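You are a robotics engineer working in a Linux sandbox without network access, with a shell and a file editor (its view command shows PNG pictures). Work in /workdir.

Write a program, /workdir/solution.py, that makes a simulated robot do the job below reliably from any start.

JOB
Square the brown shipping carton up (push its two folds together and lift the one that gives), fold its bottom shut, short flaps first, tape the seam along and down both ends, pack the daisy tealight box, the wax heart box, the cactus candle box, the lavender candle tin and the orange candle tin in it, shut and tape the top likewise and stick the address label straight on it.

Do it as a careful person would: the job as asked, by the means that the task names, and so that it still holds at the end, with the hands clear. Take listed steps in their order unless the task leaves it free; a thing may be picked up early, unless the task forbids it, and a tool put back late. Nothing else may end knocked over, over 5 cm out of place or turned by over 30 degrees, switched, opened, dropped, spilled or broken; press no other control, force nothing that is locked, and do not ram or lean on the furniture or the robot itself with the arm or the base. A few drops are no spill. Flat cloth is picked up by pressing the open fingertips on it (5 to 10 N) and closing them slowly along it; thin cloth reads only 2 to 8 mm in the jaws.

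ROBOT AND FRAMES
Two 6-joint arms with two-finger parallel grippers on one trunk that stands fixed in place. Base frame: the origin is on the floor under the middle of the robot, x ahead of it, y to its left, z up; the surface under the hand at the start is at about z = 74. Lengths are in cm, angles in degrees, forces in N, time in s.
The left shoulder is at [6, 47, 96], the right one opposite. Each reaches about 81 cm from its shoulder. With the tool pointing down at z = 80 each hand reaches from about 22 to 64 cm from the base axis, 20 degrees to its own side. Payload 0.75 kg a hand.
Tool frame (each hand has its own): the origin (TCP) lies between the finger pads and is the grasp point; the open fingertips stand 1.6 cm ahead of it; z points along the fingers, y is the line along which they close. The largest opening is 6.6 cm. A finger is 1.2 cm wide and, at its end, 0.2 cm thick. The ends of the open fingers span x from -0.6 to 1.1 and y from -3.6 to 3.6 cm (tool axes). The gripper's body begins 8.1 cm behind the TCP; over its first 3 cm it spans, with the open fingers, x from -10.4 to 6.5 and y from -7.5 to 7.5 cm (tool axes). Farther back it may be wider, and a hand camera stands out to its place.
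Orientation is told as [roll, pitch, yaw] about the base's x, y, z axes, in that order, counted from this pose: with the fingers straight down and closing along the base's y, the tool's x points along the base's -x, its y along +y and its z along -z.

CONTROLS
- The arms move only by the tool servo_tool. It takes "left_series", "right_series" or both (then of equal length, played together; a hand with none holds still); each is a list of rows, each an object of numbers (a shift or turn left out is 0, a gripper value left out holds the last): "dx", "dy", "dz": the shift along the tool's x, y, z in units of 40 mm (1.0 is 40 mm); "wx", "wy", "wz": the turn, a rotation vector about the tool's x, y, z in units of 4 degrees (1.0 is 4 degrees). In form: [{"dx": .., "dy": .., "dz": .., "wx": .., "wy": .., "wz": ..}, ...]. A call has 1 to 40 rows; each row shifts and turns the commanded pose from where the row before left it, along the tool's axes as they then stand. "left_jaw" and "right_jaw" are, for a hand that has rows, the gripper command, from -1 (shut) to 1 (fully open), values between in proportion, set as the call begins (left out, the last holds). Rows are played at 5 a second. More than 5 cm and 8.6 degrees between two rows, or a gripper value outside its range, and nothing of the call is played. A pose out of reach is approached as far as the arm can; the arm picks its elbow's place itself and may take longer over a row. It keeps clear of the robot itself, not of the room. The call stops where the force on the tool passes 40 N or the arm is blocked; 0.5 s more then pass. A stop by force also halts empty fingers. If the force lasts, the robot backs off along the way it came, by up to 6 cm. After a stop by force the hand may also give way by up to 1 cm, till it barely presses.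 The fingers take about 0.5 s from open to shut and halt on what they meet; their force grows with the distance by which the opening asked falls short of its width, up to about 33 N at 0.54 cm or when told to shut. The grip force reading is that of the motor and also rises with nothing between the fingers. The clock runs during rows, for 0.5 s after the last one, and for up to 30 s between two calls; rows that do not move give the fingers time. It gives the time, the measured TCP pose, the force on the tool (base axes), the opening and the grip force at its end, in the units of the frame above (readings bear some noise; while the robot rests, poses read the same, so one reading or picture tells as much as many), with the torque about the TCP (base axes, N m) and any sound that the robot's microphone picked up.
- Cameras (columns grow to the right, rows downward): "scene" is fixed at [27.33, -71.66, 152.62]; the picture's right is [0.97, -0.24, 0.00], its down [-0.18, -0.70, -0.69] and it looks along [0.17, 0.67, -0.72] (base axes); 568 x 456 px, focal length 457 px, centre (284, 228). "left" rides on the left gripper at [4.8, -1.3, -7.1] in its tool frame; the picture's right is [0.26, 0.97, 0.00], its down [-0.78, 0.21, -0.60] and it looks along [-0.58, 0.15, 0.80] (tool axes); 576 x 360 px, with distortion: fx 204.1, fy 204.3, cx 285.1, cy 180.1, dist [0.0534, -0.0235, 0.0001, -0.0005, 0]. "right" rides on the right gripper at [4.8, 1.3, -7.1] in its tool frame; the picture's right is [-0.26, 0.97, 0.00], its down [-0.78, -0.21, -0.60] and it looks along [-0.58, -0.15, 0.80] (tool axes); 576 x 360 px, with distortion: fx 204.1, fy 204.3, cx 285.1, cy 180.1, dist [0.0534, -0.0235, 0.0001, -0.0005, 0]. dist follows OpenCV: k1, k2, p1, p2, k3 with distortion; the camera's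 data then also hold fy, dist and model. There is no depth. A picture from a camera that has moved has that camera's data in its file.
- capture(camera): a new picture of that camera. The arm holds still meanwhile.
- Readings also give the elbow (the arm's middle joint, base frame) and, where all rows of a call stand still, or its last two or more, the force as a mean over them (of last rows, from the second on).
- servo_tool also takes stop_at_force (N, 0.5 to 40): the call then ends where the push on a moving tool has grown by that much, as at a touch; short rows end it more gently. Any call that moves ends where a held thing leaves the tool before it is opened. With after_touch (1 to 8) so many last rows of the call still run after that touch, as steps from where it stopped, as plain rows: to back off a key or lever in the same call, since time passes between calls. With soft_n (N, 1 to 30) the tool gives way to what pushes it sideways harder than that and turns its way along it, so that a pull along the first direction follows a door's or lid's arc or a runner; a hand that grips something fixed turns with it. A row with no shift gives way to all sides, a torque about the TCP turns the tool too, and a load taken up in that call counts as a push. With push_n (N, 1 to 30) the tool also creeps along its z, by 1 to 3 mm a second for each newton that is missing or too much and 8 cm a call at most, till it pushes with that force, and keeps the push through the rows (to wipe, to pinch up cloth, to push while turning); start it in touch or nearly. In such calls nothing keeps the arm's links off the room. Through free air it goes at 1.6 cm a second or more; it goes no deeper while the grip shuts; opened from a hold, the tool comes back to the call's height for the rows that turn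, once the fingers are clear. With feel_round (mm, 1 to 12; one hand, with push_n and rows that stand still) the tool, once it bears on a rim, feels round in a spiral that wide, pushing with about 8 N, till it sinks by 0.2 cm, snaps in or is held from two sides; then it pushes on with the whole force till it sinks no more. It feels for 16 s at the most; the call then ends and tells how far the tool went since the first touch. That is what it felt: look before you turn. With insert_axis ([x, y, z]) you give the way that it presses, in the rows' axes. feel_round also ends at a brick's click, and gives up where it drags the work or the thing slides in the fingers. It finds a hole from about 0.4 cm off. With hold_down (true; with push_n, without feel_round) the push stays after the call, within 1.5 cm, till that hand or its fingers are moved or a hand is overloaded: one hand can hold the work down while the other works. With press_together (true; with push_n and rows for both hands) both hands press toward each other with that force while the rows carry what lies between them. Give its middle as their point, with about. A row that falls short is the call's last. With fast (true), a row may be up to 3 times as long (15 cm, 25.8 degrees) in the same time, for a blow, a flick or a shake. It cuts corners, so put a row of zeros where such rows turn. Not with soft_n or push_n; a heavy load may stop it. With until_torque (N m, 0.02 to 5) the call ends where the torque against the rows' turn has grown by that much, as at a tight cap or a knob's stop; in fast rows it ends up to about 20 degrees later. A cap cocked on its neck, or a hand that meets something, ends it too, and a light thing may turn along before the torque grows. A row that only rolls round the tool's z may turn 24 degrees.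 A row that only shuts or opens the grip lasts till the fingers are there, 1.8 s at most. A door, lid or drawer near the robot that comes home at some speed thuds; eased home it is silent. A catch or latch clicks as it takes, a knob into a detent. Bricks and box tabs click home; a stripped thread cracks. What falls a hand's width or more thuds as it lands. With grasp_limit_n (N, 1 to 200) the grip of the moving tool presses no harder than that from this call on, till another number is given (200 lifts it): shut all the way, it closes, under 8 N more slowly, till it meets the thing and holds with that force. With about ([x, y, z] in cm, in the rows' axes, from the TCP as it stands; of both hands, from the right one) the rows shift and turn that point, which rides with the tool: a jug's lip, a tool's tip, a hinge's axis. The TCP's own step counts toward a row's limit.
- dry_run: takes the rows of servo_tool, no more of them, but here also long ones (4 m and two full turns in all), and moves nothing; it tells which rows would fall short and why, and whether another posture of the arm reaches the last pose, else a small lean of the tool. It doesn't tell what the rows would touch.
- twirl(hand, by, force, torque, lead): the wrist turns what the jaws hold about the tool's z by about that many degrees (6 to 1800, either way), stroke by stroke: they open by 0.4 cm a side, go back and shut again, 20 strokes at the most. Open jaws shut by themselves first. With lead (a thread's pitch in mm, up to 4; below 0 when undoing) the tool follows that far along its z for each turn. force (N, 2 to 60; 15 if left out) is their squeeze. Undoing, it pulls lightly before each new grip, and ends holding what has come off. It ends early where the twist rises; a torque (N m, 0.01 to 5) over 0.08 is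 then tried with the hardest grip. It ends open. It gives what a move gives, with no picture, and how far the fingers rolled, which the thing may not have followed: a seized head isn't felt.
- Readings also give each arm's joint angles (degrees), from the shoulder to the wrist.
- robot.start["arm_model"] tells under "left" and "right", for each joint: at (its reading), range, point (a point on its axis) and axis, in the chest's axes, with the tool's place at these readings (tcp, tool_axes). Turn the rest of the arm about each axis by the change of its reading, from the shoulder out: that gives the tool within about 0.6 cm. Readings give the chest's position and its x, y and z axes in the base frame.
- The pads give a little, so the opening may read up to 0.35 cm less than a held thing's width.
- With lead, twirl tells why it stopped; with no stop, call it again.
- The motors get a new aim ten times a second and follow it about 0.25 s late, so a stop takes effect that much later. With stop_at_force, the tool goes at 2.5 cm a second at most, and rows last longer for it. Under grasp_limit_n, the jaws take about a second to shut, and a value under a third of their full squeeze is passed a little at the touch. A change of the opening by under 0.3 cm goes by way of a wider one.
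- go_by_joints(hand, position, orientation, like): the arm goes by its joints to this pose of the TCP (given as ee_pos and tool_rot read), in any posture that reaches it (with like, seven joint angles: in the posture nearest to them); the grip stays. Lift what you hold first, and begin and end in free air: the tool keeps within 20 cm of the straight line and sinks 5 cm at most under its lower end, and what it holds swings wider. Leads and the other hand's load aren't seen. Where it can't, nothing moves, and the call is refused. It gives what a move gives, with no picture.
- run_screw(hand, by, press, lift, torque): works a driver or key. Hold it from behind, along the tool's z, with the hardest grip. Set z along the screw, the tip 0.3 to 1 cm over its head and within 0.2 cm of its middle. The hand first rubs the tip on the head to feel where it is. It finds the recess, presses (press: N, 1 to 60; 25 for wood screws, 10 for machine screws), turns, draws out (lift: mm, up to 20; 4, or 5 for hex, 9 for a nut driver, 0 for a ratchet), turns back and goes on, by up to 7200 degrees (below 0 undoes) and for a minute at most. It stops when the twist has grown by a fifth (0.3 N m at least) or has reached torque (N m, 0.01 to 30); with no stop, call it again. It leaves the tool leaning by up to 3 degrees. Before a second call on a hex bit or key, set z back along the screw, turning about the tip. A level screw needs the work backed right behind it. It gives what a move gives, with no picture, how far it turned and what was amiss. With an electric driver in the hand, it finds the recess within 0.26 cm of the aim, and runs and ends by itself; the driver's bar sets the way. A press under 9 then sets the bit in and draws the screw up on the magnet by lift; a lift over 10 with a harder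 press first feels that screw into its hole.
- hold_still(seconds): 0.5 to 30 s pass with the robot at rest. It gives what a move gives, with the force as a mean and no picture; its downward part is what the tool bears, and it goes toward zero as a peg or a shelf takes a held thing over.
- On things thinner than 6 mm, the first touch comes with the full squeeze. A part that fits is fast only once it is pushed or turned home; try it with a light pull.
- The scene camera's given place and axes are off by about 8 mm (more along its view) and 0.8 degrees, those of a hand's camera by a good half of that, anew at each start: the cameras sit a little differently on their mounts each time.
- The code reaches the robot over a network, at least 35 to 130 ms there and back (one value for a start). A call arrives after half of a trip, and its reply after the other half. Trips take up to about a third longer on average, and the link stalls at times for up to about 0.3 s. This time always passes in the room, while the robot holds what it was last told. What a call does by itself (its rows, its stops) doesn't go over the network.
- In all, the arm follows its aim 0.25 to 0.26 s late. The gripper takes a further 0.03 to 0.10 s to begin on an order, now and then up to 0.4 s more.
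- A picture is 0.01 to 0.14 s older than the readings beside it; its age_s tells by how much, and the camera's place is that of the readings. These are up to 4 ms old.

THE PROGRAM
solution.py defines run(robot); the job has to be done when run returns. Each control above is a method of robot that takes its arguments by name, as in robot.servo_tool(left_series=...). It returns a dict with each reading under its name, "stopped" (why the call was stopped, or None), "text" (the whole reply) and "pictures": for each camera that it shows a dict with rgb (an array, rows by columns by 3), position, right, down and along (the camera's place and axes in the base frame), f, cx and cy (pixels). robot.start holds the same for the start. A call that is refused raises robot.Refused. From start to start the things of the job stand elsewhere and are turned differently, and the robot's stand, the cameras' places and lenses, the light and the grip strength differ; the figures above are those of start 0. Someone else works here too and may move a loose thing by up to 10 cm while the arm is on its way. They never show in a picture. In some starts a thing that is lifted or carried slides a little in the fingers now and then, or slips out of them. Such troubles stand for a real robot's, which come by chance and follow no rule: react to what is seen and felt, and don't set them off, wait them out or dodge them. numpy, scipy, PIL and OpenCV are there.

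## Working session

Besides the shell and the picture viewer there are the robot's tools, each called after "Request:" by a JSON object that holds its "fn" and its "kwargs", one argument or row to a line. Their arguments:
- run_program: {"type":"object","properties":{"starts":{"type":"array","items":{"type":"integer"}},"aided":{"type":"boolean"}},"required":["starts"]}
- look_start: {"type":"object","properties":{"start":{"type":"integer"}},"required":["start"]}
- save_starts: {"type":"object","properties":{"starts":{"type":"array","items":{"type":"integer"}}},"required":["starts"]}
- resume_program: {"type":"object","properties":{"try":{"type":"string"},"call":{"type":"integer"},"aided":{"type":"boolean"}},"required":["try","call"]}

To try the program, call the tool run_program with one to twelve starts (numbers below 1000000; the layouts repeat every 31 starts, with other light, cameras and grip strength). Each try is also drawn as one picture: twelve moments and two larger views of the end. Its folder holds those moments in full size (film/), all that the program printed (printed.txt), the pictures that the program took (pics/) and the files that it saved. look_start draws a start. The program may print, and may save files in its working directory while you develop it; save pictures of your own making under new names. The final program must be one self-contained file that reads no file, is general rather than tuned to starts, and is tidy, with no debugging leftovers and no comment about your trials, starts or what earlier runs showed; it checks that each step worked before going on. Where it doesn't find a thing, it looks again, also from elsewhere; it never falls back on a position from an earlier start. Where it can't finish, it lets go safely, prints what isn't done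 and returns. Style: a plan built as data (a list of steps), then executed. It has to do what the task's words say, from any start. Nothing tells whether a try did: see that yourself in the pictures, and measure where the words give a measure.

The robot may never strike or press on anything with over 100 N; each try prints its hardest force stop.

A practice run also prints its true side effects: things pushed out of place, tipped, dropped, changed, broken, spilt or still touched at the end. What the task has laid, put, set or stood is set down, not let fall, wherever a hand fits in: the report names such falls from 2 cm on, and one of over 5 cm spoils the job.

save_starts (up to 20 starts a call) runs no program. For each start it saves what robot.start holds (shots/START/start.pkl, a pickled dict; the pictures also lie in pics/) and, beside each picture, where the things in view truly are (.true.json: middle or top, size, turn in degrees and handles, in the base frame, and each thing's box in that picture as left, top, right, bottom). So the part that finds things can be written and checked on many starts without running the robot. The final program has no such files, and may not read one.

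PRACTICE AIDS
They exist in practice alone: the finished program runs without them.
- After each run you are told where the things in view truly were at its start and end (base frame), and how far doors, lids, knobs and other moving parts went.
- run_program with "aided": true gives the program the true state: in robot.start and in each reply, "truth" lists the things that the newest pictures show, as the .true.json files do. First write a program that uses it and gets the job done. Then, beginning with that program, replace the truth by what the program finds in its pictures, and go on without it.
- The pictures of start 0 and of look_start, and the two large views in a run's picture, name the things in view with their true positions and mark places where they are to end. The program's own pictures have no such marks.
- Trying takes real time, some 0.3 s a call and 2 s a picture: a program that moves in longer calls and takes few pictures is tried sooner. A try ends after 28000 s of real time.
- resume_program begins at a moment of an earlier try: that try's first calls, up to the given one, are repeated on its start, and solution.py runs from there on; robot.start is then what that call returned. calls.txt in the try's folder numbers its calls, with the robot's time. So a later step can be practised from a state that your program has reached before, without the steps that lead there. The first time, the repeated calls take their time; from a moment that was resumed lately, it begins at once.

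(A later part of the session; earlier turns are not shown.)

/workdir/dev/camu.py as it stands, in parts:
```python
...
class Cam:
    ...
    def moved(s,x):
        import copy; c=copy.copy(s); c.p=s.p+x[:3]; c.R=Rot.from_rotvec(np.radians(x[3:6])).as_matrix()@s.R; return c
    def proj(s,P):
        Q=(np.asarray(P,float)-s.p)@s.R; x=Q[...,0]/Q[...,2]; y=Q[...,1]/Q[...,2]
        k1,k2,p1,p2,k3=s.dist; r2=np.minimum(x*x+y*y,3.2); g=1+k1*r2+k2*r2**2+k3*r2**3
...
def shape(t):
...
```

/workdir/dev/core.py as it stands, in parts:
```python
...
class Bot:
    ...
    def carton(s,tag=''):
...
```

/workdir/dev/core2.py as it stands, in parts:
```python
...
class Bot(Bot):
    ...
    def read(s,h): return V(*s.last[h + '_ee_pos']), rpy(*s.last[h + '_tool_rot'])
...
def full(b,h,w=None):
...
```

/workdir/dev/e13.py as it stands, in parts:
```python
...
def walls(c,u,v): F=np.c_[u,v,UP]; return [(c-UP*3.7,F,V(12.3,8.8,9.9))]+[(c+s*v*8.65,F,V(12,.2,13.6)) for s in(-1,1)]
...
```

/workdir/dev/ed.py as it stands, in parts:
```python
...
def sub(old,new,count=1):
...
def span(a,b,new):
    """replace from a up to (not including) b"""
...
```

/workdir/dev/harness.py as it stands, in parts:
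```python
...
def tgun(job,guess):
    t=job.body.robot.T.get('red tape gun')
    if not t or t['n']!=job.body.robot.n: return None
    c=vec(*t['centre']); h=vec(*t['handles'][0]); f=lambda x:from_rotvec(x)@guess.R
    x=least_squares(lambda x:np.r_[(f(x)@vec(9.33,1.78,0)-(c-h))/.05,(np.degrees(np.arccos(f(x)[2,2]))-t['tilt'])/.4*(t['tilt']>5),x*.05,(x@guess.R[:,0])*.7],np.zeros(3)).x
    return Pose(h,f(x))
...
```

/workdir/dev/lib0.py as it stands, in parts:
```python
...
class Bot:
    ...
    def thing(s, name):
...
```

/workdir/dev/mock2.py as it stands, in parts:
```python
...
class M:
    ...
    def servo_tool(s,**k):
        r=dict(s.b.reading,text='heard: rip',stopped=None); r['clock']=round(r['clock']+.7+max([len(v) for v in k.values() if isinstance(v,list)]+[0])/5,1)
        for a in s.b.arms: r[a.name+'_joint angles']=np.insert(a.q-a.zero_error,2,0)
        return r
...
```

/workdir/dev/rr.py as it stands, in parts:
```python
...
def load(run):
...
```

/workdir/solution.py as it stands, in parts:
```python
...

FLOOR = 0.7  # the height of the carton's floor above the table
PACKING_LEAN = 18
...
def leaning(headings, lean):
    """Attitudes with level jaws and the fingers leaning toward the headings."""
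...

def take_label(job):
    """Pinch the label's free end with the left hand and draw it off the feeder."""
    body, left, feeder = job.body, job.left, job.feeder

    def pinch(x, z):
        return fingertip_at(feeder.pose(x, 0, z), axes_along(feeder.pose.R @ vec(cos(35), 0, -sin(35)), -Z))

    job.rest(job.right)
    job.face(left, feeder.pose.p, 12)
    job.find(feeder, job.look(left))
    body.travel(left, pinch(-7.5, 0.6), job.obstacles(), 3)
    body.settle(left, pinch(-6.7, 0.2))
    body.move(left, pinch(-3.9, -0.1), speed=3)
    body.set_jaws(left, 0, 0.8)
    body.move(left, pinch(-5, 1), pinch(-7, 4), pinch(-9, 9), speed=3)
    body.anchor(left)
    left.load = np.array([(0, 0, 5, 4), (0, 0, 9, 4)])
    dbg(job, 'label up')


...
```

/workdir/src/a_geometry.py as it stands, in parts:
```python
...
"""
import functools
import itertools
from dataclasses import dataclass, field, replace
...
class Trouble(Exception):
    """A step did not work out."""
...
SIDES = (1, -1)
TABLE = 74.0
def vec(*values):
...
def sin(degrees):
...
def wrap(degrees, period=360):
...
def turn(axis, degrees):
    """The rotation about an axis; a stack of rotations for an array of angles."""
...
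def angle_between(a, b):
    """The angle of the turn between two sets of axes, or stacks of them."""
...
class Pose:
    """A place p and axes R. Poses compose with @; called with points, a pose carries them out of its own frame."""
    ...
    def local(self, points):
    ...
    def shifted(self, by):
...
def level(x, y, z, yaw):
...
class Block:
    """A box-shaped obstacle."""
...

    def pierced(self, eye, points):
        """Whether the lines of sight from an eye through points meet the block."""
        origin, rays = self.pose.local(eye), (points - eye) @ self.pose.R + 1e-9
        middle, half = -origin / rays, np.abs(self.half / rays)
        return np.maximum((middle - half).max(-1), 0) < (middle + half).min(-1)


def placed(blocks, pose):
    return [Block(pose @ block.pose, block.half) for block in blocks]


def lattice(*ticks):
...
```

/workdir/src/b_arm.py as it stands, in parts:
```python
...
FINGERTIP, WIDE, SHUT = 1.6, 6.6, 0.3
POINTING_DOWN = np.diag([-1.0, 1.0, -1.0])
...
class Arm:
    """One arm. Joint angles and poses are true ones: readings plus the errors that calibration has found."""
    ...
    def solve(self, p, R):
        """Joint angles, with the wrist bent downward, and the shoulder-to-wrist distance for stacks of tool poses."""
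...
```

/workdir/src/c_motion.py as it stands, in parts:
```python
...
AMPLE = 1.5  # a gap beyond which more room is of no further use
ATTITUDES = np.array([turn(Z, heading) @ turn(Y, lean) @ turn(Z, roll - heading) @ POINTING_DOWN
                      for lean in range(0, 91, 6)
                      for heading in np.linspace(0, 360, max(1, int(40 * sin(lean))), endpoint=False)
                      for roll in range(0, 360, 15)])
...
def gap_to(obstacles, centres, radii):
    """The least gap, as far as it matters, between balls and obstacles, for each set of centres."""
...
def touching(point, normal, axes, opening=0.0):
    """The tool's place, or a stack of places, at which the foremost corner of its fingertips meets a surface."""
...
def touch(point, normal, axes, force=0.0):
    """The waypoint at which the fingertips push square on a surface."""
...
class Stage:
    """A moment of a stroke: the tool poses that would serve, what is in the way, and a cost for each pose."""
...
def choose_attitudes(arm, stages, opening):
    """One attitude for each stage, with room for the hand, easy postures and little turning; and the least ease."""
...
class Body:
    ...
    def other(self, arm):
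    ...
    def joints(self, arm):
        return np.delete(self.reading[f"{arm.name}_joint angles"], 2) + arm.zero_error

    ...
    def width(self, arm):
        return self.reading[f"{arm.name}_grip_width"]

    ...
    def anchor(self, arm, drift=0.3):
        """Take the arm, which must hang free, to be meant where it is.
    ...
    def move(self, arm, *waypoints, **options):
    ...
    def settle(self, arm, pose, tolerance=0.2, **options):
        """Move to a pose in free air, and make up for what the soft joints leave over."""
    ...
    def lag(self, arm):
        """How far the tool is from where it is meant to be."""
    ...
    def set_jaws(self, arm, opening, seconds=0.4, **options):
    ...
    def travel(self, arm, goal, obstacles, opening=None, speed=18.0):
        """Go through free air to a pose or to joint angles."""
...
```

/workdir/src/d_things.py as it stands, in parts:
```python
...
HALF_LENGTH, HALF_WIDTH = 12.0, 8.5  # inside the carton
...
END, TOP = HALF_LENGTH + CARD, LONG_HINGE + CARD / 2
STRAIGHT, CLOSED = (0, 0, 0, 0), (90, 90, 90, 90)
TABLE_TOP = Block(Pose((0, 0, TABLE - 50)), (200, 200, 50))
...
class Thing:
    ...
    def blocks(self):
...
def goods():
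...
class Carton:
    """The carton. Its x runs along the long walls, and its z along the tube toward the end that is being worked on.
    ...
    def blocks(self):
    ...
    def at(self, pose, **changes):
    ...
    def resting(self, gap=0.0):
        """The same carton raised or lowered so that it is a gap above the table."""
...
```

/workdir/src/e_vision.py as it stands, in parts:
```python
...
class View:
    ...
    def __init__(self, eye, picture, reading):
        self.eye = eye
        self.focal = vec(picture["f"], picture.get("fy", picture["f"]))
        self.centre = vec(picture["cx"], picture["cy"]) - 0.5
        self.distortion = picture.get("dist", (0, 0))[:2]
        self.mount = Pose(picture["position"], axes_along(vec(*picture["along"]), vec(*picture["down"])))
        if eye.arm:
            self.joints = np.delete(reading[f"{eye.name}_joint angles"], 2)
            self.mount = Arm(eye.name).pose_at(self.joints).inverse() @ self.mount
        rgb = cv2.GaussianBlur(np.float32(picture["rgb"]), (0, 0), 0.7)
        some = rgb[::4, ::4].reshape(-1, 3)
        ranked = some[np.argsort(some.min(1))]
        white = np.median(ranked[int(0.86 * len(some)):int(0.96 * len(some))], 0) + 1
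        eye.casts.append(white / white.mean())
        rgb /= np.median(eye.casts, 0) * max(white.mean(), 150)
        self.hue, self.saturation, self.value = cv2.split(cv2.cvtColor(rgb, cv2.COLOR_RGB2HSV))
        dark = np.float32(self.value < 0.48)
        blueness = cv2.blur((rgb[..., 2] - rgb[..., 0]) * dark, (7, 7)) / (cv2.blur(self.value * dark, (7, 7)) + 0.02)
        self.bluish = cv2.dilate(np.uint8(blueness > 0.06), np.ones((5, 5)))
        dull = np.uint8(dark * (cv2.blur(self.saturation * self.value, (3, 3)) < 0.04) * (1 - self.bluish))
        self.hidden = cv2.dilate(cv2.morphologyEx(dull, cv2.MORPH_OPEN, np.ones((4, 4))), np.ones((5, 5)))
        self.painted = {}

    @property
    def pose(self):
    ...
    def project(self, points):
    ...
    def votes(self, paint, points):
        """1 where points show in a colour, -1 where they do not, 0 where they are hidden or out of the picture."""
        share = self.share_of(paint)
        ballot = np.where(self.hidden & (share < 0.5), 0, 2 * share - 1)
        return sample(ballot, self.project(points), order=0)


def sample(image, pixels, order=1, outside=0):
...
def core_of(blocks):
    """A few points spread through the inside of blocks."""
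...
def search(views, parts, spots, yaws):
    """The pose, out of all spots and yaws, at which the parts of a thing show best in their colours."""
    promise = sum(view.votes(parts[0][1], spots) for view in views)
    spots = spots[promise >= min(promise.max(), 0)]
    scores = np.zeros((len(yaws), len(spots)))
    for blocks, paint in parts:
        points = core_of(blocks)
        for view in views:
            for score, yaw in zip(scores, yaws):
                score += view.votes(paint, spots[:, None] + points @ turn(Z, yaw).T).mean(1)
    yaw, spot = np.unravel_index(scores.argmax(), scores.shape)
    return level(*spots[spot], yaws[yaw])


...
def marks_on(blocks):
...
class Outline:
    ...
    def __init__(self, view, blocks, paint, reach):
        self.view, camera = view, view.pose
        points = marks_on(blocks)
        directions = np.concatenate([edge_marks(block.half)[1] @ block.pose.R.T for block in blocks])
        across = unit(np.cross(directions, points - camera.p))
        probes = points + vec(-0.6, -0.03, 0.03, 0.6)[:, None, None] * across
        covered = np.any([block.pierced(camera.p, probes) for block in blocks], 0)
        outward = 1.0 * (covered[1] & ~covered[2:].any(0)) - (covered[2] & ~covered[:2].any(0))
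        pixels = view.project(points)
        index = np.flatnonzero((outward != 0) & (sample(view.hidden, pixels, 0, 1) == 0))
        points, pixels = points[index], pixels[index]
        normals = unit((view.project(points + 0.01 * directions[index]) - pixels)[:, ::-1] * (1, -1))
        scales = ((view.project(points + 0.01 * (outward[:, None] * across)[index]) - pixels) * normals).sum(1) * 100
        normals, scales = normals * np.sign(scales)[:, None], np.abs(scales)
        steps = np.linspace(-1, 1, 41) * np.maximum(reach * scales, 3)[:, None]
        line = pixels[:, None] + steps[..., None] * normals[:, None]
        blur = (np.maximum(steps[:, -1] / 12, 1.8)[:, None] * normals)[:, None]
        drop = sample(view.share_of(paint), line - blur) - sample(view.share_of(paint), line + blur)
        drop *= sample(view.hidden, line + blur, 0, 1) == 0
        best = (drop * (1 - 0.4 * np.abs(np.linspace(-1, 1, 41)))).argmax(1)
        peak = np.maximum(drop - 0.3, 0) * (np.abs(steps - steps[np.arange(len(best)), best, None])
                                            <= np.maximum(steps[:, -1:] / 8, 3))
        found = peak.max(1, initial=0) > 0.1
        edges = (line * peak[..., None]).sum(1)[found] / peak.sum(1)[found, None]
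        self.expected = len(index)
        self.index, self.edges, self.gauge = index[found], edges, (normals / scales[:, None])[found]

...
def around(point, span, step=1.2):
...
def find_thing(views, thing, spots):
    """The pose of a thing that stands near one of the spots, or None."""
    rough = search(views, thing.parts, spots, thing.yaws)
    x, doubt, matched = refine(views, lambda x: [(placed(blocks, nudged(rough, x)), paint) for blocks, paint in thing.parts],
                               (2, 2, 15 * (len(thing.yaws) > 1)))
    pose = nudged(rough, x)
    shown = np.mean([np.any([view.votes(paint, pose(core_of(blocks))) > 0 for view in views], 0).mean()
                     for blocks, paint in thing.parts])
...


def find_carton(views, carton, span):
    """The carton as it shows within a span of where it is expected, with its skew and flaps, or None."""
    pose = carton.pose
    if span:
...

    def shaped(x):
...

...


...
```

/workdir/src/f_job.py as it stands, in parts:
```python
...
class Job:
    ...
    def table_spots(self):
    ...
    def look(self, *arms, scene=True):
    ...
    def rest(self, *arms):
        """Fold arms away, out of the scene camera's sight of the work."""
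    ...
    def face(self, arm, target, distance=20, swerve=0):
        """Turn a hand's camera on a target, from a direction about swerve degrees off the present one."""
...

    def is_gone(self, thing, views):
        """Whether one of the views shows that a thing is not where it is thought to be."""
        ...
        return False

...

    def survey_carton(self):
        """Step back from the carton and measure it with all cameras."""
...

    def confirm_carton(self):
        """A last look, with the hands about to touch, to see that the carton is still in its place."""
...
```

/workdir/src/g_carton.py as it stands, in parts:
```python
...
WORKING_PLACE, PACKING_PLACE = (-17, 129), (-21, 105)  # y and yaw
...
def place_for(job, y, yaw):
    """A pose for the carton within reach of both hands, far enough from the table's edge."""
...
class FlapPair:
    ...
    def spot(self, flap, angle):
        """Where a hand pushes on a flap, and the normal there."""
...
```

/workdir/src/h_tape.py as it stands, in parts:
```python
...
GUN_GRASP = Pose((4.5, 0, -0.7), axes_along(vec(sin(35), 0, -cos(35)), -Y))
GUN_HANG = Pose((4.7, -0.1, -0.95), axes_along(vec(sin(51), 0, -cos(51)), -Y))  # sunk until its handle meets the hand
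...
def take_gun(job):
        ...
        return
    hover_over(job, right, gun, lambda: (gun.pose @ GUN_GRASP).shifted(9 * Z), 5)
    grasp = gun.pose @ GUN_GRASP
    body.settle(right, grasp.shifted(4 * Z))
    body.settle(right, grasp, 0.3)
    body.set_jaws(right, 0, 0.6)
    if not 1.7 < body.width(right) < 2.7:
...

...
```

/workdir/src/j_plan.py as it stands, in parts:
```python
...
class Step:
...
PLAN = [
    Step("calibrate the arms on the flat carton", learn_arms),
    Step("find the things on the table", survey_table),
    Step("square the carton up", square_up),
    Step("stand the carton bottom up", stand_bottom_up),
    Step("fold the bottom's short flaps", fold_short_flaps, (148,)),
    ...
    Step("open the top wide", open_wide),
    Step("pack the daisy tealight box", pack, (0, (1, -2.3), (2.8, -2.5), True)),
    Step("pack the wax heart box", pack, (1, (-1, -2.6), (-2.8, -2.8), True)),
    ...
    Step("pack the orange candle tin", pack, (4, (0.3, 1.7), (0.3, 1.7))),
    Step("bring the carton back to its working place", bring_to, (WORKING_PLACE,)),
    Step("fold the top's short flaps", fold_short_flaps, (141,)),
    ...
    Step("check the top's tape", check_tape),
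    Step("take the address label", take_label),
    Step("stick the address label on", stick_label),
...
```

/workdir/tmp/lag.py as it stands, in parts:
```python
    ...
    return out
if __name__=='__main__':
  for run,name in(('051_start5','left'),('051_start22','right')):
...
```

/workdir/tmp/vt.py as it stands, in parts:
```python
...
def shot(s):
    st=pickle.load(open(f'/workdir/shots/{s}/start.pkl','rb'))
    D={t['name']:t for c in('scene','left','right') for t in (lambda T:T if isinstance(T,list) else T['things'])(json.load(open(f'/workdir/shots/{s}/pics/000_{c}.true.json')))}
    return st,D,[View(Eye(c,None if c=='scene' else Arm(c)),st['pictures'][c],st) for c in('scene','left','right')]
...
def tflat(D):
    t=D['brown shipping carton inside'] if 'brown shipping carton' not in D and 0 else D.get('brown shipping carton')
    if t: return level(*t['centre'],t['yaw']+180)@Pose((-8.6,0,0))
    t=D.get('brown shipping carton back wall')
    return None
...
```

View /workdir/tmp/a.png

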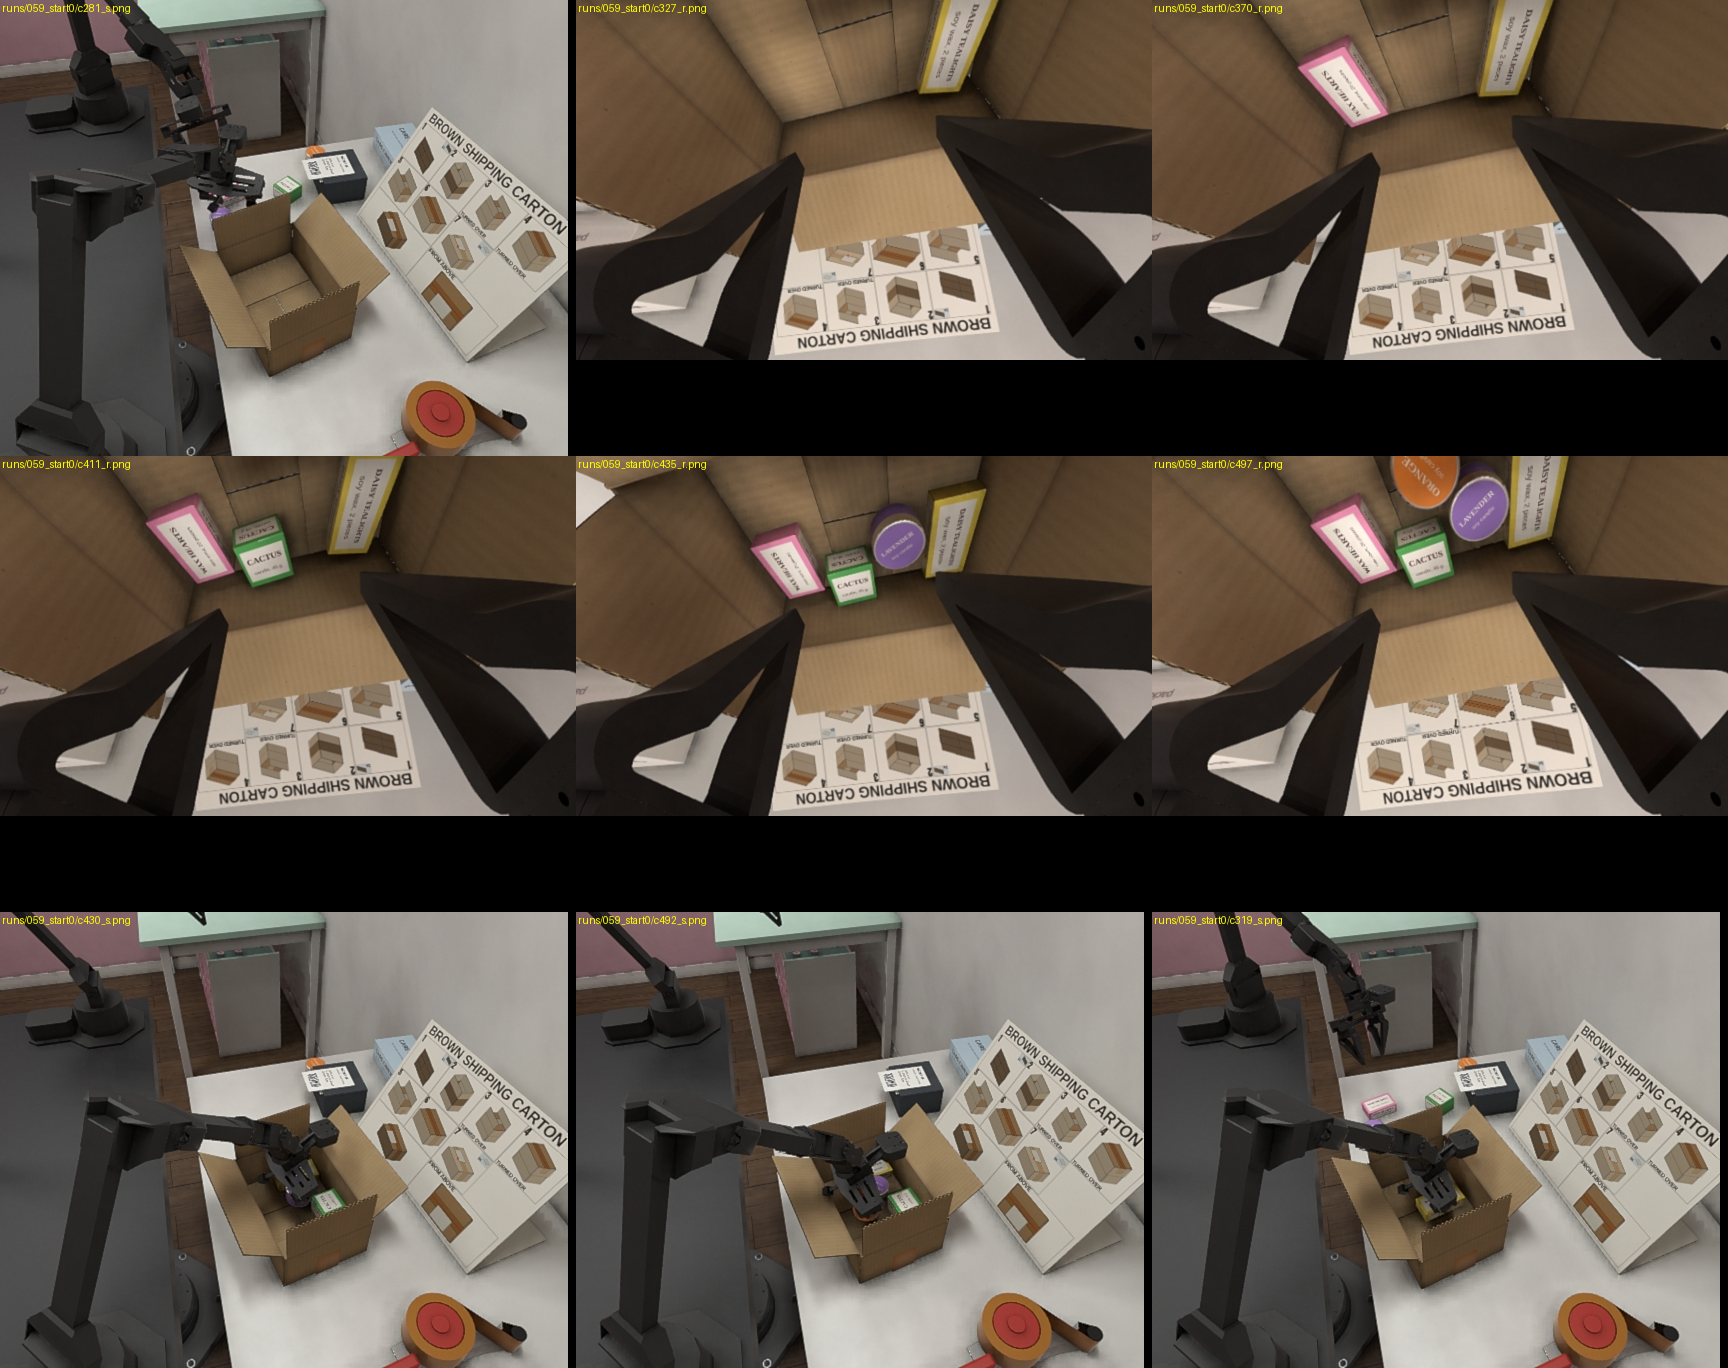

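```bash
cd /workdir
cat > tmp/t4.py <<'E'
exec(open('/workdir/dev/rr.py').read())
def boxpts(lo,hi):
    return lattice(*[np.linspace(a,b,max(2,int((b-a)/.7)+2)) for a,b in zip(lo,hi)])
def handpts(op):
    P=[boxpts((-3.6,-7.5,-10.8),(3.6,7.5,-7.8)),boxpts((-11.8,-2.8,-14),(-3,2.8,-9.8)),boxpts((3,-.3,-10),(6.5,2.9,-6.8)),boxpts((-3.3,-3.3,-20),(3.3,3.3,-11))]
    for z in np.linspace(1.6,-6,10):
        s=(1.6-z)/7.6
        for sd in SIDES: P.append(lattice((.25*(1-s)-.6-2.1*s,.25*(1-s)+.6+2.1*s),(sd*op/2,sd*(op/2+.2+2.5*s)),(z,)))
    return np.concatenate(P)
H=handpts(6)
arm=Arm('right')
for fl in (-50,-62):
  C=Carton(level(40,-21,79.2,105),0,(0,0,fl,fl),CLOSED); B=C.blocks()[:8]; P=C.pose
  for h in (2.4,3.2,4.0):
    for yaw in (0,25,-25,180):
        o=''
        for lean in (18,10,0,-8,-14,-20):
            R=leaning(105-90+yaw,lean); vs=np.arange(-7,7.01,.25)
            pl=np.array([np.r_[P(0,v,0)[:2],74+h] for v in vs])
            g=gap_to(B,pl[:,None]+H@R.T,0); ok=vs[g>.5]
            q,s=arm.solve(pl[-5],R)
            o+=f" | {lean}: {ok.min() if len(ok) else 0:.1f}..{ok.max() if len(ok) else 0:.1f} q5 {q[4]:.0f}"
        print(fl,h,yaw,o,f'q6 {q[5]:.0f}')
E
python3 tmp/t4.py
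```

```text
-50 2.4 0  | 18: -5.5..-1.5 q5 17 | 10: -2.2..0.0 q5 25 | 0: 0.0..0.0 q5 38 | -8: 0.0..0.0 q5 48 | -14: 0.0..0.0 q5 56 | -20: 0.0..0.0 q5 63 q6 17
-50 2.4 25  | 18: -4.2..-1.8 q5 11 | 10: -2.0..-0.5 q5 23 | 0: 0.0..0.0 q5 38 | -8: 0.0..0.0 q5 49 | -14: 0.0..0.0 q5 57 | -20: 0.0..0.0 q5 65 q6 1
-50 2.4 -25  | 18: -4.2..-1.0 q5 27 | 10: -2.0..0.2 q5 30 | 0: 0.0..0.0 q5 38 | -8: 0.0..0.0 q5 46 | -14: 0.0..0.0 q5 52 | -20: 0.0..0.0 q5 58 q6 33
-50 2.4 180  | 18: 1.5..5.5 q5 61 | 10: 0.0..2.2 q5 51 | 0: 0.0..0.0 q5 38 | -8: 0.0..0.0 q5 28 | -14: 0.0..0.0 q5 21 | -20: 0.0..0.0 q5 15 q6 -109
-50 3.2 0  | 18: -6.2..-1.2 q5 18 | 10: -3.0..0.0 q5 27 | 0: 1.0..1.5 q5 39 | -8: 0.0..0.0 q5 49 | -14: 0.0..0.0 q5 57 | -20: 0.0..0.0 q5 64 q6 17
-50 3.2 25  | 18: -4.8..-1.5 q5 12 | 10: -2.8..-0.5 q5 25 | 0: 0.0..0.0 q5 39 | -8: 0.0..0.0 q5 50 | -14: 0.0..0.0 q5 58 | -20: 0.0..0.0 q5 66 q6 1
-50 3.2 -25  | 18: -4.8..-0.8 q5 28 | 10: -2.8..0.2 q5 31 | 0: 1.0..1.8 q5 39 | -8: 0.0..0.0 q5 47 | -14: 0.0..0.0 q5 53 | -20: 0.0..0.0 q5 59 q6 33
-50 3.2 180  | 18: 1.2..6.2 q5 62 | 10: 0.0..3.0 q5 52 | 0: -1.5..-1.0 q5 39 | -8: 0.0..0.0 q5 29 | -14: 0.0..0.0 q5 22 | -20: 0.0..0.0 q5 16 q6 -112
-50 4.0 0  | 18: -7.0..-1.0 q5 19 | 10: -4.0..0.2 q5 28 | 0: 0.0..1.8 q5 40 | -8: 3.5..3.8 q5 51 | -14: 0.0..0.0 q5 58 | -20: 0.0..0.0 q5 65 q6 17
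-50 4.0 25  | 18: -5.0..-1.5 q5 14 | 10: -3.8..-0.2 q5 26 | 0: 0.2..1.0 q5 40 | -8: 0.0..0.0 q5 51 | -14: 0.0..0.0 q5 59 | -20: 0.0..0.0 q5 67 q6 1
-50 4.0 -25  | 18: -5.0..-0.5 q5 29 | 10: -3.8..0.8 q5 33 | 0: 0.2..2.2 q5 40 | -8: 3.2..3.8 q5 48 | -14: 0.0..0.0 q5 54 | -20: 0.0..0.0 q5 60 q6 34
-50 4.0 180  | 18: 1.0..7.0 q5 63 | 10: -0.2..4.0 q5 53 | 0: -1.8..0.0 q5 40 | -8: -3.8..-3.5 q5 30 | -14: 0.0..0.0 q5 23 | -20: 0.0..0.0 q5 18 q6 -115
-62 2.4 0  | 18: -7.0..-1.5 q5 17 | 10: -4.5..0.0 q5 25 | 0: 1.0..1.5 q5 38 | -8: 0.0..0.0 q5 48 | -14: 0.0..0.0 q5 56 | -20: 0.0..0.0 q5 63 q6 17
-62 2.4 25  | 18: -4.2..-1.8 q5 11 | 10: -3.0..-0.5 q5 23 | 0: 0.0..0.0 q5 38 | -8: 0.0..0.0 q5 49 | -14: 0.0..0.0 q5 57 | -20: 0.0..0.0 q5 65 q6 1
-62 2.4 -25  | 18: -4.2..-1.0 q5 27 | 10: -3.0..0.2 q5 30 | 0: 1.0..1.5 q5 38 | -8: 0.0..0.0 q5 46 | -14: 0.0..0.0 q5 52 | -20: 0.0..0.0 q5 58 q6 33
-62 2.4 180  | 18: 1.5..7.0 q5 61 | 10: 0.0..4.5 q5 51 | 0: -1.5..-1.0 q5 38 | -8: 0.0..0.0 q5 28 | -14: 0.0..0.0 q5 21 | -20: 0.0..0.0 q5 15 q6 -109
-62 3.2 0  | 18: -7.0..-1.2 q5 18 | 10: -6.2..0.0 q5 27 | 0: -0.5..1.5 q5 39 | -8: 0.0..0.0 q5 49 | -14: 0.0..0.0 q5 57 | -20: 0.0..0.0 q5 64 q6 17
-62 3.2 25  | 18: -4.8..-1.5 q5 12 | 10: -4.0..-0.5 q5 25 | 0: -0.5..0.8 q5 39 | -8: 0.0..0.0 q5 50 | -14: 0.0..0.0 q5 58 | -20: 0.0..0.0 q5 66 q6 1
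-62 3.2 -25  | 18: -4.8..-0.8 q5 28 | 10: -4.0..0.2 q5 31 | 0: -0.5..1.8 q5 39 | -8: 0.0..0.0 q5 47 | -14: 0.0..0.0 q5 53 | -20: 0.0..0.0 q5 59 q6 33
-62 3.2 180  | 18: 1.2..7.0 q5 62 | 10: 0.0..6.2 q5 52 | 0: -1.5..0.5 q5 39 | -8: 0.0..0.0 q5 29 | -14: 0.0..0.0 q5 22 | -20: 0.0..0.0 q5 16 q6 -112
-62 4.0 0  | 18: -7.0..-1.0 q5 19 | 10: -6.2..0.2 q5 28 | 0: -2.0..1.8 q5 40 | -8: 2.5..4.2 q5 51 | -14: 5.8..6.0 q5 58 | -20: 0.0..0.0 q5 65 q6 17
-62 4.0 25  | 18: -5.0..-1.5 q5 14 | 10: -4.0..-0.2 q5 26 | 0: -2.0..1.0 q5 40 | -8: 2.5..3.5 q5 51 | -14: 0.0..0.0 q5 59 | -20: 0.0..0.0 q5 67 q6 1
-62 4.0 -25  | 18: -5.0..-0.5 q5 29 | 10: -4.0..0.8 q5 33 | 0: -2.0..2.2 q5 40 | -8: 2.5..3.8 q5 48 | -14: 0.0..0.0 q5 54 | -20: 0.0..0.0 q5 60 q6 34
-62 4.0 180  | 18: 1.0..7.0 q5 63 | 10: -0.2..6.2 q5 53 | 0: -1.8..2.0 q5 40 | -8: -4.2..-2.5 q5 30 | -14: -6.0..-5.8 q5 23 | -20: 0.0..0.0 q5 18 q6 -115
```

```bash
cd /workdir && python3 - <<'E'
exec(open('/workdir/dev/ed.py').read())
sub('import functools\n','import copy\nimport functools\n')
span('    def pierced(','def placed(','''    def pierced(self, eye, points, until=np.inf):
        """Whether the lines of sight from an eye through points meet the block, within a share of the way to them."""
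        origin, rays = self.pose.local(eye), (points - eye) @ self.pose.R + 1e-9
        middle, half = -origin / rays, np.abs(self.half / rays)
        return np.maximum((middle - half).max(-1), 0) < np.minimum((middle + half).min(-1), until)


''')
sub('''        self.painted = {}

''','''        self.painted, self.screens = {}, []

    def past(self, screens):
        """The same view, taking what lies behind some blocks as hidden."""
        view = copy.copy(self)
        view.screens = screens
        return view

    def in_sight(self, points):
        eye = self.pose.p
        return ~np.any([block.pierced(eye, points, 0.98) for block in self.screens], 0)

''')
sub("        return sample(ballot, self.project(points), order=0)\n","        return sample(ballot, self.project(points), order=0) * self.in_sight(points)\n")
sub("spots = spots[promise >= min(promise.max(), 0)]","spots = spots[(promise > 0) | (np.arange(len(spots)) == promise.argmax())]")
sub("(sample(view.hidden, pixels, 0, 1) == 0))","(sample(view.hidden, pixels, 0, 1) == 0) & view.in_sight(points))")
span('    shown = np.mean(','def find_carton','''    votes = [np.array([view.votes(paint, pose(core_of(blocks))) for view in views]) for blocks, paint in thing.parts]
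    shown = np.mean([(part > 0).any(0).sum() / max(part.any(0).sum(), 0.6 * part.shape[1]) for part in votes])
    log('   find', thing.name[:6], pose.p[:2].round(1), round(pose.yaw), doubt, round(matched, 2), round(shown, 2))
    return pose if matched > 0.45 and doubt[:2].max() < 0.35 and shown > 0.7 else None


''')
span('    def is_gone(','    def survey_carton','''    def standing(self):
        return [thing for thing in (self.gun, self.feeder, *self.goods) if thing.pose]

    def screened(self, views, thing):
        """The views, knowing that the other things may hide this one."""
        screens = [block for other in (self.carton, *self.standing()) if other is not thing for block in other.blocks()]
        return [view.past(screens) for view in views]

    def is_gone(self, thing, views):
        """Whether one of the views shows that a thing is not where it is thought to be."""
        blocks, paint = thing.parts[0]
        return any(view.votes(paint, thing.pose(core_of(blocks))).mean() < -0.6 for view in self.screened(views, thing))

    def confirm(self, thing, arm):
        """A last look with a hand that is about to take a thing."""
        if self.is_gone(thing, self.look(arm, scene=False)):
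            raise Trouble(f"the {thing.name} has been moved")

    def find(self, thing, views):
        """Bring the pose of a thing up to date; where the views do not show it, look again from elsewhere."""
        last = thing.pose
        spots = self.table_spots() + thing.height * Z
        spots = spots[gap_to(self.obstacles(TABLE_TOP, thing), spots[:, None], 0) > 0.5]
        sweep = [last.p] * 2 if last else []
        sweep += [vec(self.edge + ahead, y, TABLE) for y in ((-55, -30) if thing is self.gun else (15, -10))
                  for ahead in (12, 30)]
        for attempt, target in enumerate([*sweep, None]):
            near = np.linalg.norm(spots - last.p, axis=1) < 14 if last and attempt < 2 else slice(None)
            if pose := find_thing(self.screened(views, thing), thing, spots[near]):
                thing.pose = pose
                return
            if target is not None:
                arm = self.left if target[1] > -5 and thing is not self.gun else self.right
                self.face(arm, target, swerve=50)
                views = self.look(arm)
        raise Trouble(f"the {thing.name} is not to be seen")

''')
span('FLOOR = 0.7','def take_label','''FLOOR = 0.65  # the height of the carton's floor above the table
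ANY_LEAN = (0, 10, -10, 20, -20, 30, 40)


@dataclass
class Berth:
    """A good's place in the carton, and how the hand gets there between the walls."""
    landing: tuple      # x and y at which it comes down past the goods that are in already
    resting: tuple      # x and y at which it is set down
    heading: float      # toward which the fingers lean, from the carton's x
    leans: tuple        # of the fingers: the first for setting it down, any of them for picking it up
    shove: bool = False  # whether it is then pushed on to the end wall


def hover_over(job, arm, thing, hover, opening):
    """Bring a hand to a pose near a thing, and measure the thing afresh from there."""
    job.body.travel(arm, hover, job.obstacles(), opening)
    views, expected = job.look(arm, scene=False), marks_on(thing.blocks())
    if not job.is_gone(thing, views):
        thing.pose = find_thing(job.screened(views, thing), thing, around(thing.pose.p, 3.6)) or thing.pose
        if cdist(marks_on(thing.blocks()), expected).min(1).max() < 1.6:
            return
    raise Trouble(f"the {thing.name} has been moved")


def release(job, arm, opening=WIDE, rise=9):
    job.body.set_jaws(arm, opening, 0.6)
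    job.homes.pop(arm)
    arm.load = arm.load[:0]
    job.body.move(arm, arm.pose.shifted(rise * Z), speed=8)
    job.body.anchor(arm)


def leaning(headings, lean):
    """Attitudes with level jaws and the fingers leaning toward the headings."""
    return turn(Z, headings) @ turn(Y, -lean) @ POINTING_DOWN


def grasp_place(good, middles, attitudes):
    return middles + good.height / 2 * Z - attitudes @ vec(0.45, 0, 0.6)


def grasp_headings(good, yaw):
    return yaw + np.arange(0, 360, max(good.yaws.stop, 15))


def grasp_ease(job, arm, good, middles, attitudes):
    """How easily a hand comes down on a good, for stacks of places of the good and attitudes of the hand."""
    places, obstacles = grasp_place(good, middles, attitudes), job.obstacles(good, TABLE_TOP)
    ease, q = job.body.ease(arm, places, attitudes, obstacles, WIDE)
    for height in (4.5, 9):
        fit = ease > 0
        ease[fit] = np.minimum(ease[fit], job.body.ease(arm, places[fit] + height * Z, attitudes[fit], obstacles, WIDE)[0])
    return np.minimum(ease, AMPLE) - np.abs(q[:, 5]) / 600


def best_grasp(job, arm, good, leans):
    """The ease, lean and attitude of the best grasp on a good where it stands."""
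    options = [(lean, axes) for lean in leans for axes in leaning(grasp_headings(good, good.pose.yaw), lean)]
    leans, attitudes = map(np.array, zip(*options))
    ease = grasp_ease(job, arm, good, good.pose.p, attitudes)
    best = (ease - np.abs(leans) / 80).argmax()
    return ease[best], leans[best], attitudes[best]


def pick_up(job, arm, good, leans):
    """Take a good off the table; returns the lean at which it is held."""
    body = job.body
    e, lean, axes = best_grasp(job, arm, good, leans)
    log('   grasp', arm.name, good.name[:6], good.pose.p[:2].round(), round(e, 1), lean)
    hover_over(job, arm, good, Pose(grasp_place(good, good.pose.p, axes) + 9 * Z, axes), WIDE)
    axes = min(leaning(grasp_headings(good, good.pose.yaw), lean), key=lambda option: angle_between(option, arm.pose.R))
    pose = Pose(grasp_place(good, good.pose.p, axes), axes)
    body.settle(arm, pose.shifted((good.height / 2 + 2) * Z), speed=8)
    job.confirm(good, arm)
    body.move(arm, pose, speed=2.5)
    dbg(job, ('good', good, arm, 'down', lean), False)
    if body.lag(arm)[2] > 0.8:
        raise Trouble(f"a finger has come down on the {good.name}")
    body.set_jaws(arm, 0, 0.6)
    if body.width(arm) < 3.5:
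        body.set_jaws(arm, WIDE)
        raise Trouble(f"the hand has missed the {good.name}")
    job.homes[arm], arm.opening = pose, body.width(arm)
    corners = pose.local(marks_on(good.blocks())[::5])
    arm.load = np.c_[corners, np.full(len(corners), 0.3)]
    body.move(arm, pose.shifted(7 * Z), speed=8)
    body.anchor(arm)
    return lean


def shift_good(job, arm, good, merit):
    """Move a good to the best of the free spots on the table; merit rates stacks of middles and yaws like an ease."""
    body = job.body
    job.rest(body.other(arm))
    lean = best_grasp(job, arm, good, ANY_LEAN)[1]
    spots = lattice(np.arange(job.edge + 5, 62, 1.5), np.arange(-8, 28, 1.5), (good.pose.p[2],))
    spots = spots[gap_to(job.obstacles(good, TABLE_TOP), spots[:, None], 0) > 3]
    middles, yaws = np.repeat(spots, 24, 0), np.tile(np.arange(0, 360, 15), len(spots))
    outline = marks_on(good.bulk)[::3] @ np.swapaxes(turn(Z, yaws), 1, 2)
    room = gap_to(job.obstacles(good, TABLE_TOP), middles[:, None] + outline, 0.5)
    ease = np.minimum(room, grasp_ease(job, arm, good, middles, leaning(yaws, lean)))
    middles, yaws, ease = (values[ease >= min(ease.max(), 0.2)] for values in (middles, yaws, ease))
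    worth = merit(middles, yaws)
    best = (np.minimum(ease, worth) + 0.1 * (ease + worth)).argmax()
    log('   spot', middles[best], yaws[best], ease[best].round(1), worth[best].round(1))
    axes = leaning(yaws[best], pick_up(job, arm, good, (lean,)))
    pose = Pose(grasp_place(good, middles[best], axes), axes)
    body.travel(arm, pose.shifted(6 * Z), job.obstacles(good))
    body.move(arm, pose.shifted(1.5 * Z), pose, speed=4)
    good.pose = level(*middles[best], yaws[best])
    release(job, arm)


def hand_over(job, good, leans):
    """With the left hand, move a good to where the right hand can take it."""
    def taking(middles, yaws):
        return np.max([grasp_ease(job, job.right, good, middles, leaning(yaws + swing, max(leans)))
                       for swing in range(0, 360, max(good.yaws.stop, 45))], 0)

    job.rest(job.left)
    shift_good(job, job.left, good, taking)
    job.rest(job.left)


def make_room(job):
    """Move aside the goods that stand where the left hand will push the flat carton, or where the carton will stand."""
    zones = [Block(place_for(job, *place), (END + 2, HALF_WIDTH + 2.5, 9)) for place in (WORKING_PLACE, PACKING_PLACE)]
    zones.append(Block(place_for(job, *PACKING_PLACE), (END + 7, HALF_WIDTH + 9, 9)))
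    if job.carton.skew > 35:
        fold = job.carton.pose(HALF_LENGTH + HALF_WIDTH * sin(job.carton.skew), 0, 0)
        zones.append(Block(level(*fold, job.carton.pose.yaw), (6, 3.5, 9)))
    for good in sorted(job.goods, key=lambda good: -good.pose.p[1]):
        def aside(middles, yaws):
            outline = middles[:, None] + marks_on(good.bulk)[::3] @ np.swapaxes(turn(Z, yaws), 1, 2)
            room = np.minimum(gap_to(zones, outline, 0), gap_to(job.obstacles(good, TABLE_TOP), outline, 1.5))
            return np.minimum(room, AMPLE) - np.abs(middles[:, 1] - 20) / 20

        if gap_to(zones, marks_on(good.blocks()), 0) < 0:
            job.rest(job.left, job.right)
            ease, arm = max(((best_grasp(job, arm, good, ANY_LEAN)[0], arm) for arm in job.body.arms),
                            key=lambda option: min(option[0], 0.5))
            if ease > 0:
                shift_good(job, arm, good, aside)


def lower_in(job, good, berth, lean):
    """Lower the good in the right hand, which holds it at a lean, into the carton and set it down."""
    body, right, pose = job.body, job.right, job.carton.pose
    axes = leaning(pose.yaw + berth.heading, berth.leans[0])
    middle = TABLE + FLOOR + good.height + 2.5 * sin(abs(lean - berth.leans[0]))

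    def over(spot, height):
        return Pose(grasp_place(good, vec(*pose(*spot, 0)[:2], middle + height), axes), axes)

    entry = (0, 0.7 * berth.landing[1])
    body.travel(right, over(entry, 13), job.obstacles(good))
    job.confirm_carton()
    body.move(right, over(entry, 6.5), speed=8)
    body.settle(right, over(berth.landing, 4.8), 0.25)
    body.move(right, over(berth.landing, 3), over(berth.resting, 2.8), over(berth.resting, 0), speed=3)
    dbg(job, ('good', good, right, 'in', 0))
    release(job, right, min(body.width(right) + 1, WIDE), 2.5)
    good.pose = None


def shove_to_end(job, good, spot):
    """Push a flat box that lies across the carton up to the end wall, to leave the middle free.

    The fingers rise on the way, which takes weight off the box, so that it does not drag the carton along.
    """
    body, right, pose = job.body, job.right, job.carton.pose
    side, half_width = np.sign(spot[0]), good.bulk[0].half[1]
    inward, floor, begin = -side * pose.R[:, 0], TABLE + FLOOR - pose.p[2], abs(spot[0]) - half_width - 1.2
    points = [pose(side * x, spot[1], floor + z)
              for x, z in ((begin, 4), (begin, 0.5), (HALF_LENGTH - 2 * half_width - 0.3, 1.8))]
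    options = ATTITUDES[(angle_between(ATTITUDES, right.pose.R) < 50) & (ATTITUDES[..., 2] @ inward < 0.1)]
    cost = angle_between(options, right.pose.R) / 100
    stages = [Stage(touching(point, inward, options), options, job.obstacles(TABLE_TOP, job.carton)
                    + job.carton.blocks()[:8], cost) for point in points]
    attitudes, e = choose_attitudes(right, stages, SHUT)
    log('   shove', round(e, 1))
    above, behind, home = (touch(point, inward, axes) for point, axes in zip(points, attitudes))
    body.set_jaws(right, SHUT)
    body.settle(right, above.pose, 0.3)
    body.move(right, behind, home)
    dbg(job, ('good', good, right, 'shoved', 0), False)
    body.move(right, above)


def pack(job, index, berth):
    body, right, good = job.body, job.right, job.goods[index]
    job.rest(job.left)
    if best_grasp(job, right, good, berth.leans)[0] < 0.5:
        hand_over(job, good, berth.leans)
    lower_in(job, good, berth, pick_up(job, right, good, berth.leans))
    if berth.shove:
        shove_to_end(job, good, berth.resting)
    pose = job.carton.pose
    axes = leaning(pose.yaw + berth.heading, berth.leans[0])
    body.move(right, *(Pose(pose(0, 0.5 * berth.landing[1], z), axes) for z in (5, 14)), speed=8)
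    body.anchor(right)
    views = job.screened(job.survey_carton(), good)
    pose = job.carton.pose
    floor = pose(lattice(np.arange(-10, 10.1), np.arange(-6, 6.1), (TABLE + FLOOR + good.height - pose.p[2],)))
    seen = find_thing(views, good, floor)
    log('   packed at', seen and pose.local(seen.p))
    dbg(job, ('good', good, right, 'truly', 0), False)


''')
sub("hover_over(job, right, gun, lambda: (gun.pose @ GUN_GRASP).shifted(9 * Z), 5)","hover_over(job, right, gun, (gun.pose @ GUN_GRASP).shifted(9 * Z), 5)")
sub("    body.settle(right, grasp, 0.3)\n","    job.confirm(gun, right)\n    body.settle(right, grasp, 0.3)\n")
span('    Step("pack the daisy','    Step("bring the carton back','''    Step("pack the daisy tealight box", pack, (0, Berth((1.5, -2.8), (2.8, -2.8), -90, (17,), shove=True))),
    Step("pack the wax heart box", pack, (1, Berth((-1.5, -2.8), (-2.8, -2.8), -90, (17,), shove=True))),
    Step("pack the cactus candle box", pack, (2, Berth((-1.5, -4.4), (-1.5, -5), -90, (18,)))),
    Step("pack the lavender candle tin", pack, (3, Berth((-1.6, 4.5), (-1.6, 5.1), 90, (18,)))),
    Step("pack the orange candle tin", pack, (4, Berth((3.2, 0.6), (1.9, 0.5), 90, (7, 14)))),
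''')
sub('''    Step("square the carton up"''','''    Step("make room for the carton", make_room),
    Step("square the carton up"''')
E
cat > dev/mock3.py <<'E'
"""plan-only run on the true layouts: python3 dev/mock3.py first-step last-step layouts..."""
import sys,os,json,glob,pickle
exec(open('/workdir/dev/rr.py').read())
L=[]
def log(*a): L.append(' '.join(str(x) for x in a).strip())
def dbg(*a): pass
class M:
    Refused=KeyError; n=0
    def servo_tool(s,**k):
        b=s.job.body; r=dict(b.reading,text='heard: rip',stopped=None); r['clock']=round(r['clock']+k.get('seconds',0)+.7+max([len(v) for v in k.values() if isinstance(v,list)]+[0])/5,1); s.n+=1
        for a in b.arms:
            r[a.name+'_joint angles']=np.insert(a.q-a.zero_error,2,0)
            if a.name+'_jaw' in k:
                w=a.opening
                if w==0:
                    for t in s.job.standing():
                        if t is not s.job.feeder and np.linalg.norm(t.pose.p-a.pose.p)<(6 if t is s.job.gun else 2): w=2.1 if t is s.job.gun else 2*t.bulk[0].half[1] if 'box' in t.name else 5
                r[a.name+'_grip_width']=w
        return r
    hold_still=servo_tool
def find_thing(v,t,s): return t.pose
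def find_carton(v,c,s,*a,**k): return c
def gun_in_hand(j,v): return GUN_HANG
Job.look=lambda *a,**k:[]
def setup(s):
    m=M(); m.start=pickle.load(open(f'/workdir/shots/{s}/start.pkl','rb')); job=m.job=Job(m)
    D={t['name']:t for c in('scene','left','right') for t in (lambda T:T if isinstance(T,list) else T['things'])(json.load(open(f'/workdir/shots/{s}/pics/000_{c}.true.json')))}
    t=D.get('brown shipping carton'); flat=Carton(Pose(R=turn(X,-90)),88)
    if t: P=level(*t['centre'],t['yaw']+180)@Pose((-8.6,0,0))
    else: t=D['brown shipping carton back wall']; P=level(*t['centre'],wrap(t['yaw']-90,180)+90)@Pose((8.4,0,0))
    job.carton=flat.at(P@flat.pose).resting()
    t=D.get('red tape gun'); job.gun.pose=level(*t['handles'][0][:2],76.9,wrap(t['yaw'],90)) if t and t.get('handles') else level(job.edge+19,-54,76.9,5)
    t=D['address label']; job.feeder.pose=level(*t['centre'],t['yaw']+90)
    for g in job.goods:
        t=D.get(g.name); 
        if t: g.pose=level(*t['centre'],t['yaw'])
        else:
            S=lattice(range(40,62,2),range(20,30,2),(76,)); g.pose=level(*S[gap_to(job.obstacles(TABLE_TOP),S[:,None],0).argmax()][:2],74+g.height,0)
    job.rest(job.right,job.left)
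    return job
if __name__=='__main__':
    a,b=int(sys.argv[1]),int(sys.argv[2])
    for s in map(int,sys.argv[3:]):
        job=setup(s); print(f'## {s} edge {job.edge}')
        for i,st in enumerate(PLAN[:b+1]):
            if i<2 or st.action.__name__.startswith('check'): continue
            L.clear(); bad=None
            try: st.action(job,*st.arguments)
            except Trouble as e: bad=f'!!{e} {[f.name for f in traceback.extract_tb(e.__traceback__)[1:]]}'
            L[:]=[l for l in L if not l.startswith('packed')]
            if i>=a and L or bad: print(i,' '.join('; '.join(L).split()).replace('. ',' ').replace('.]',']'),bad or '')
            if bad: break
        else: print('done t',job.body.reading['clock'],'calls',job.body.robot.n)
E
time python3 dev/mock3.py 0 30 0 11
```

```text
## 0 edge 25.25
3 ease left 0.81; ease right 1.5 
4 carry [ 40 -17] [1.0, 0.8, 1.3, 1.5, 0.3] 1.5 
6 straddle 0.9 1.5 91.0 
7 beside 1.7 6.0 
10 carry [ 40 -21] [1.1, 0.4, 1.5, 1.5, 1.5, 1.2] 1.5; carry [ 40 -17] [1.5, 1.5, 1.5] 1.5 
11 splay 0.8; carry [ 40 -21] [1.5, 1.5, 1.5] 1.5 
12 spot [40.75 4 75.2 ] 30 1.4 1.4; grasp left daisy [44 22] 1.4 0; grasp right daisy [41 4] 1.4 17; shove 1.2 
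13 spot [40.75 2.5 75.3 ] 30 1.4 1.4; grasp left wax he [34 15] 1.4 0; grasp right wax he [41 2] 1.4 17; shove 1.5 
14 spot [39.25 4 76 ] 225 1.4 1.5; grasp left cactus [49 12] 1.3 -10; grasp right cactus [39 4] 1.5 18 
15 grasp right lavend [31 6] 1.5 18 
16 spot [30.25 8.5 75.9 ] 300 1.5 1.5; grasp left orange [59 24] 1.4 10; grasp right orange [30 8] 1.5 14 
17 carry [ 40 -17] [1.5, 1.5, 1.5] 1.5 
19  !!no clear way for the right arm ['fold_long_flaps', 'approach', 'travel', 'route']
## 11 edge 24.5
3 ease left 0.3; ease right 1.5 
4 carry [ 40 -17] [1.1, 1.5, 1.3, 1.5, 0.3] 1.5 
6 straddle 0.9 1.5 91.0 
7 beside 1.7 6.0 
10 carry [ 40 -21] [1.1, 0.4, 1.5, 1.5, 1.5, 1.2] 1.5; carry [ 40 -17] [1.5, 1.5, 1.5] 1.5 
11 splay 0.8; carry [ 40 -21] [1.5, 1.5, 1.5] 1.5 
12 spot [38.5 2.5 75.2] 15 1.4 1.4; grasp left daisy [42 22] 1.4 0; grasp right daisy [38 2] 1.4 17; shove 1.2 
13 spot [37 4 75.3] 240 1.4 1.5; grasp left wax he [34 25] 1.4 0; grasp right wax he [37 4] 1.5 17; shove 1.5 
14 spot [38.5 5.5 76 ] 315 1.5 1.5; grasp left cactus [32 12] 1.5 0; grasp right cactus [38 6] 1.5 18 
15 spot [29.5 10 75.9] 300 1.5 1.5; grasp left lavend [46 9] 1.4 0; grasp right lavend [30 10] 1.5 18 
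16 spot [29.5 8.5 75.9] 300 1.5 1.5; grasp left orange [60 25] 1.5 10; grasp right orange [30 8] 1.5 14 
17 carry [ 40 -17] [1.5, 1.5, 1.5] 1.5 
19  !!no clear way for the right arm ['fold_long_flaps', 'approach', 'travel', 'route']
real	1m4.418s
user	1m2.497s
sys	0m1.868s
```

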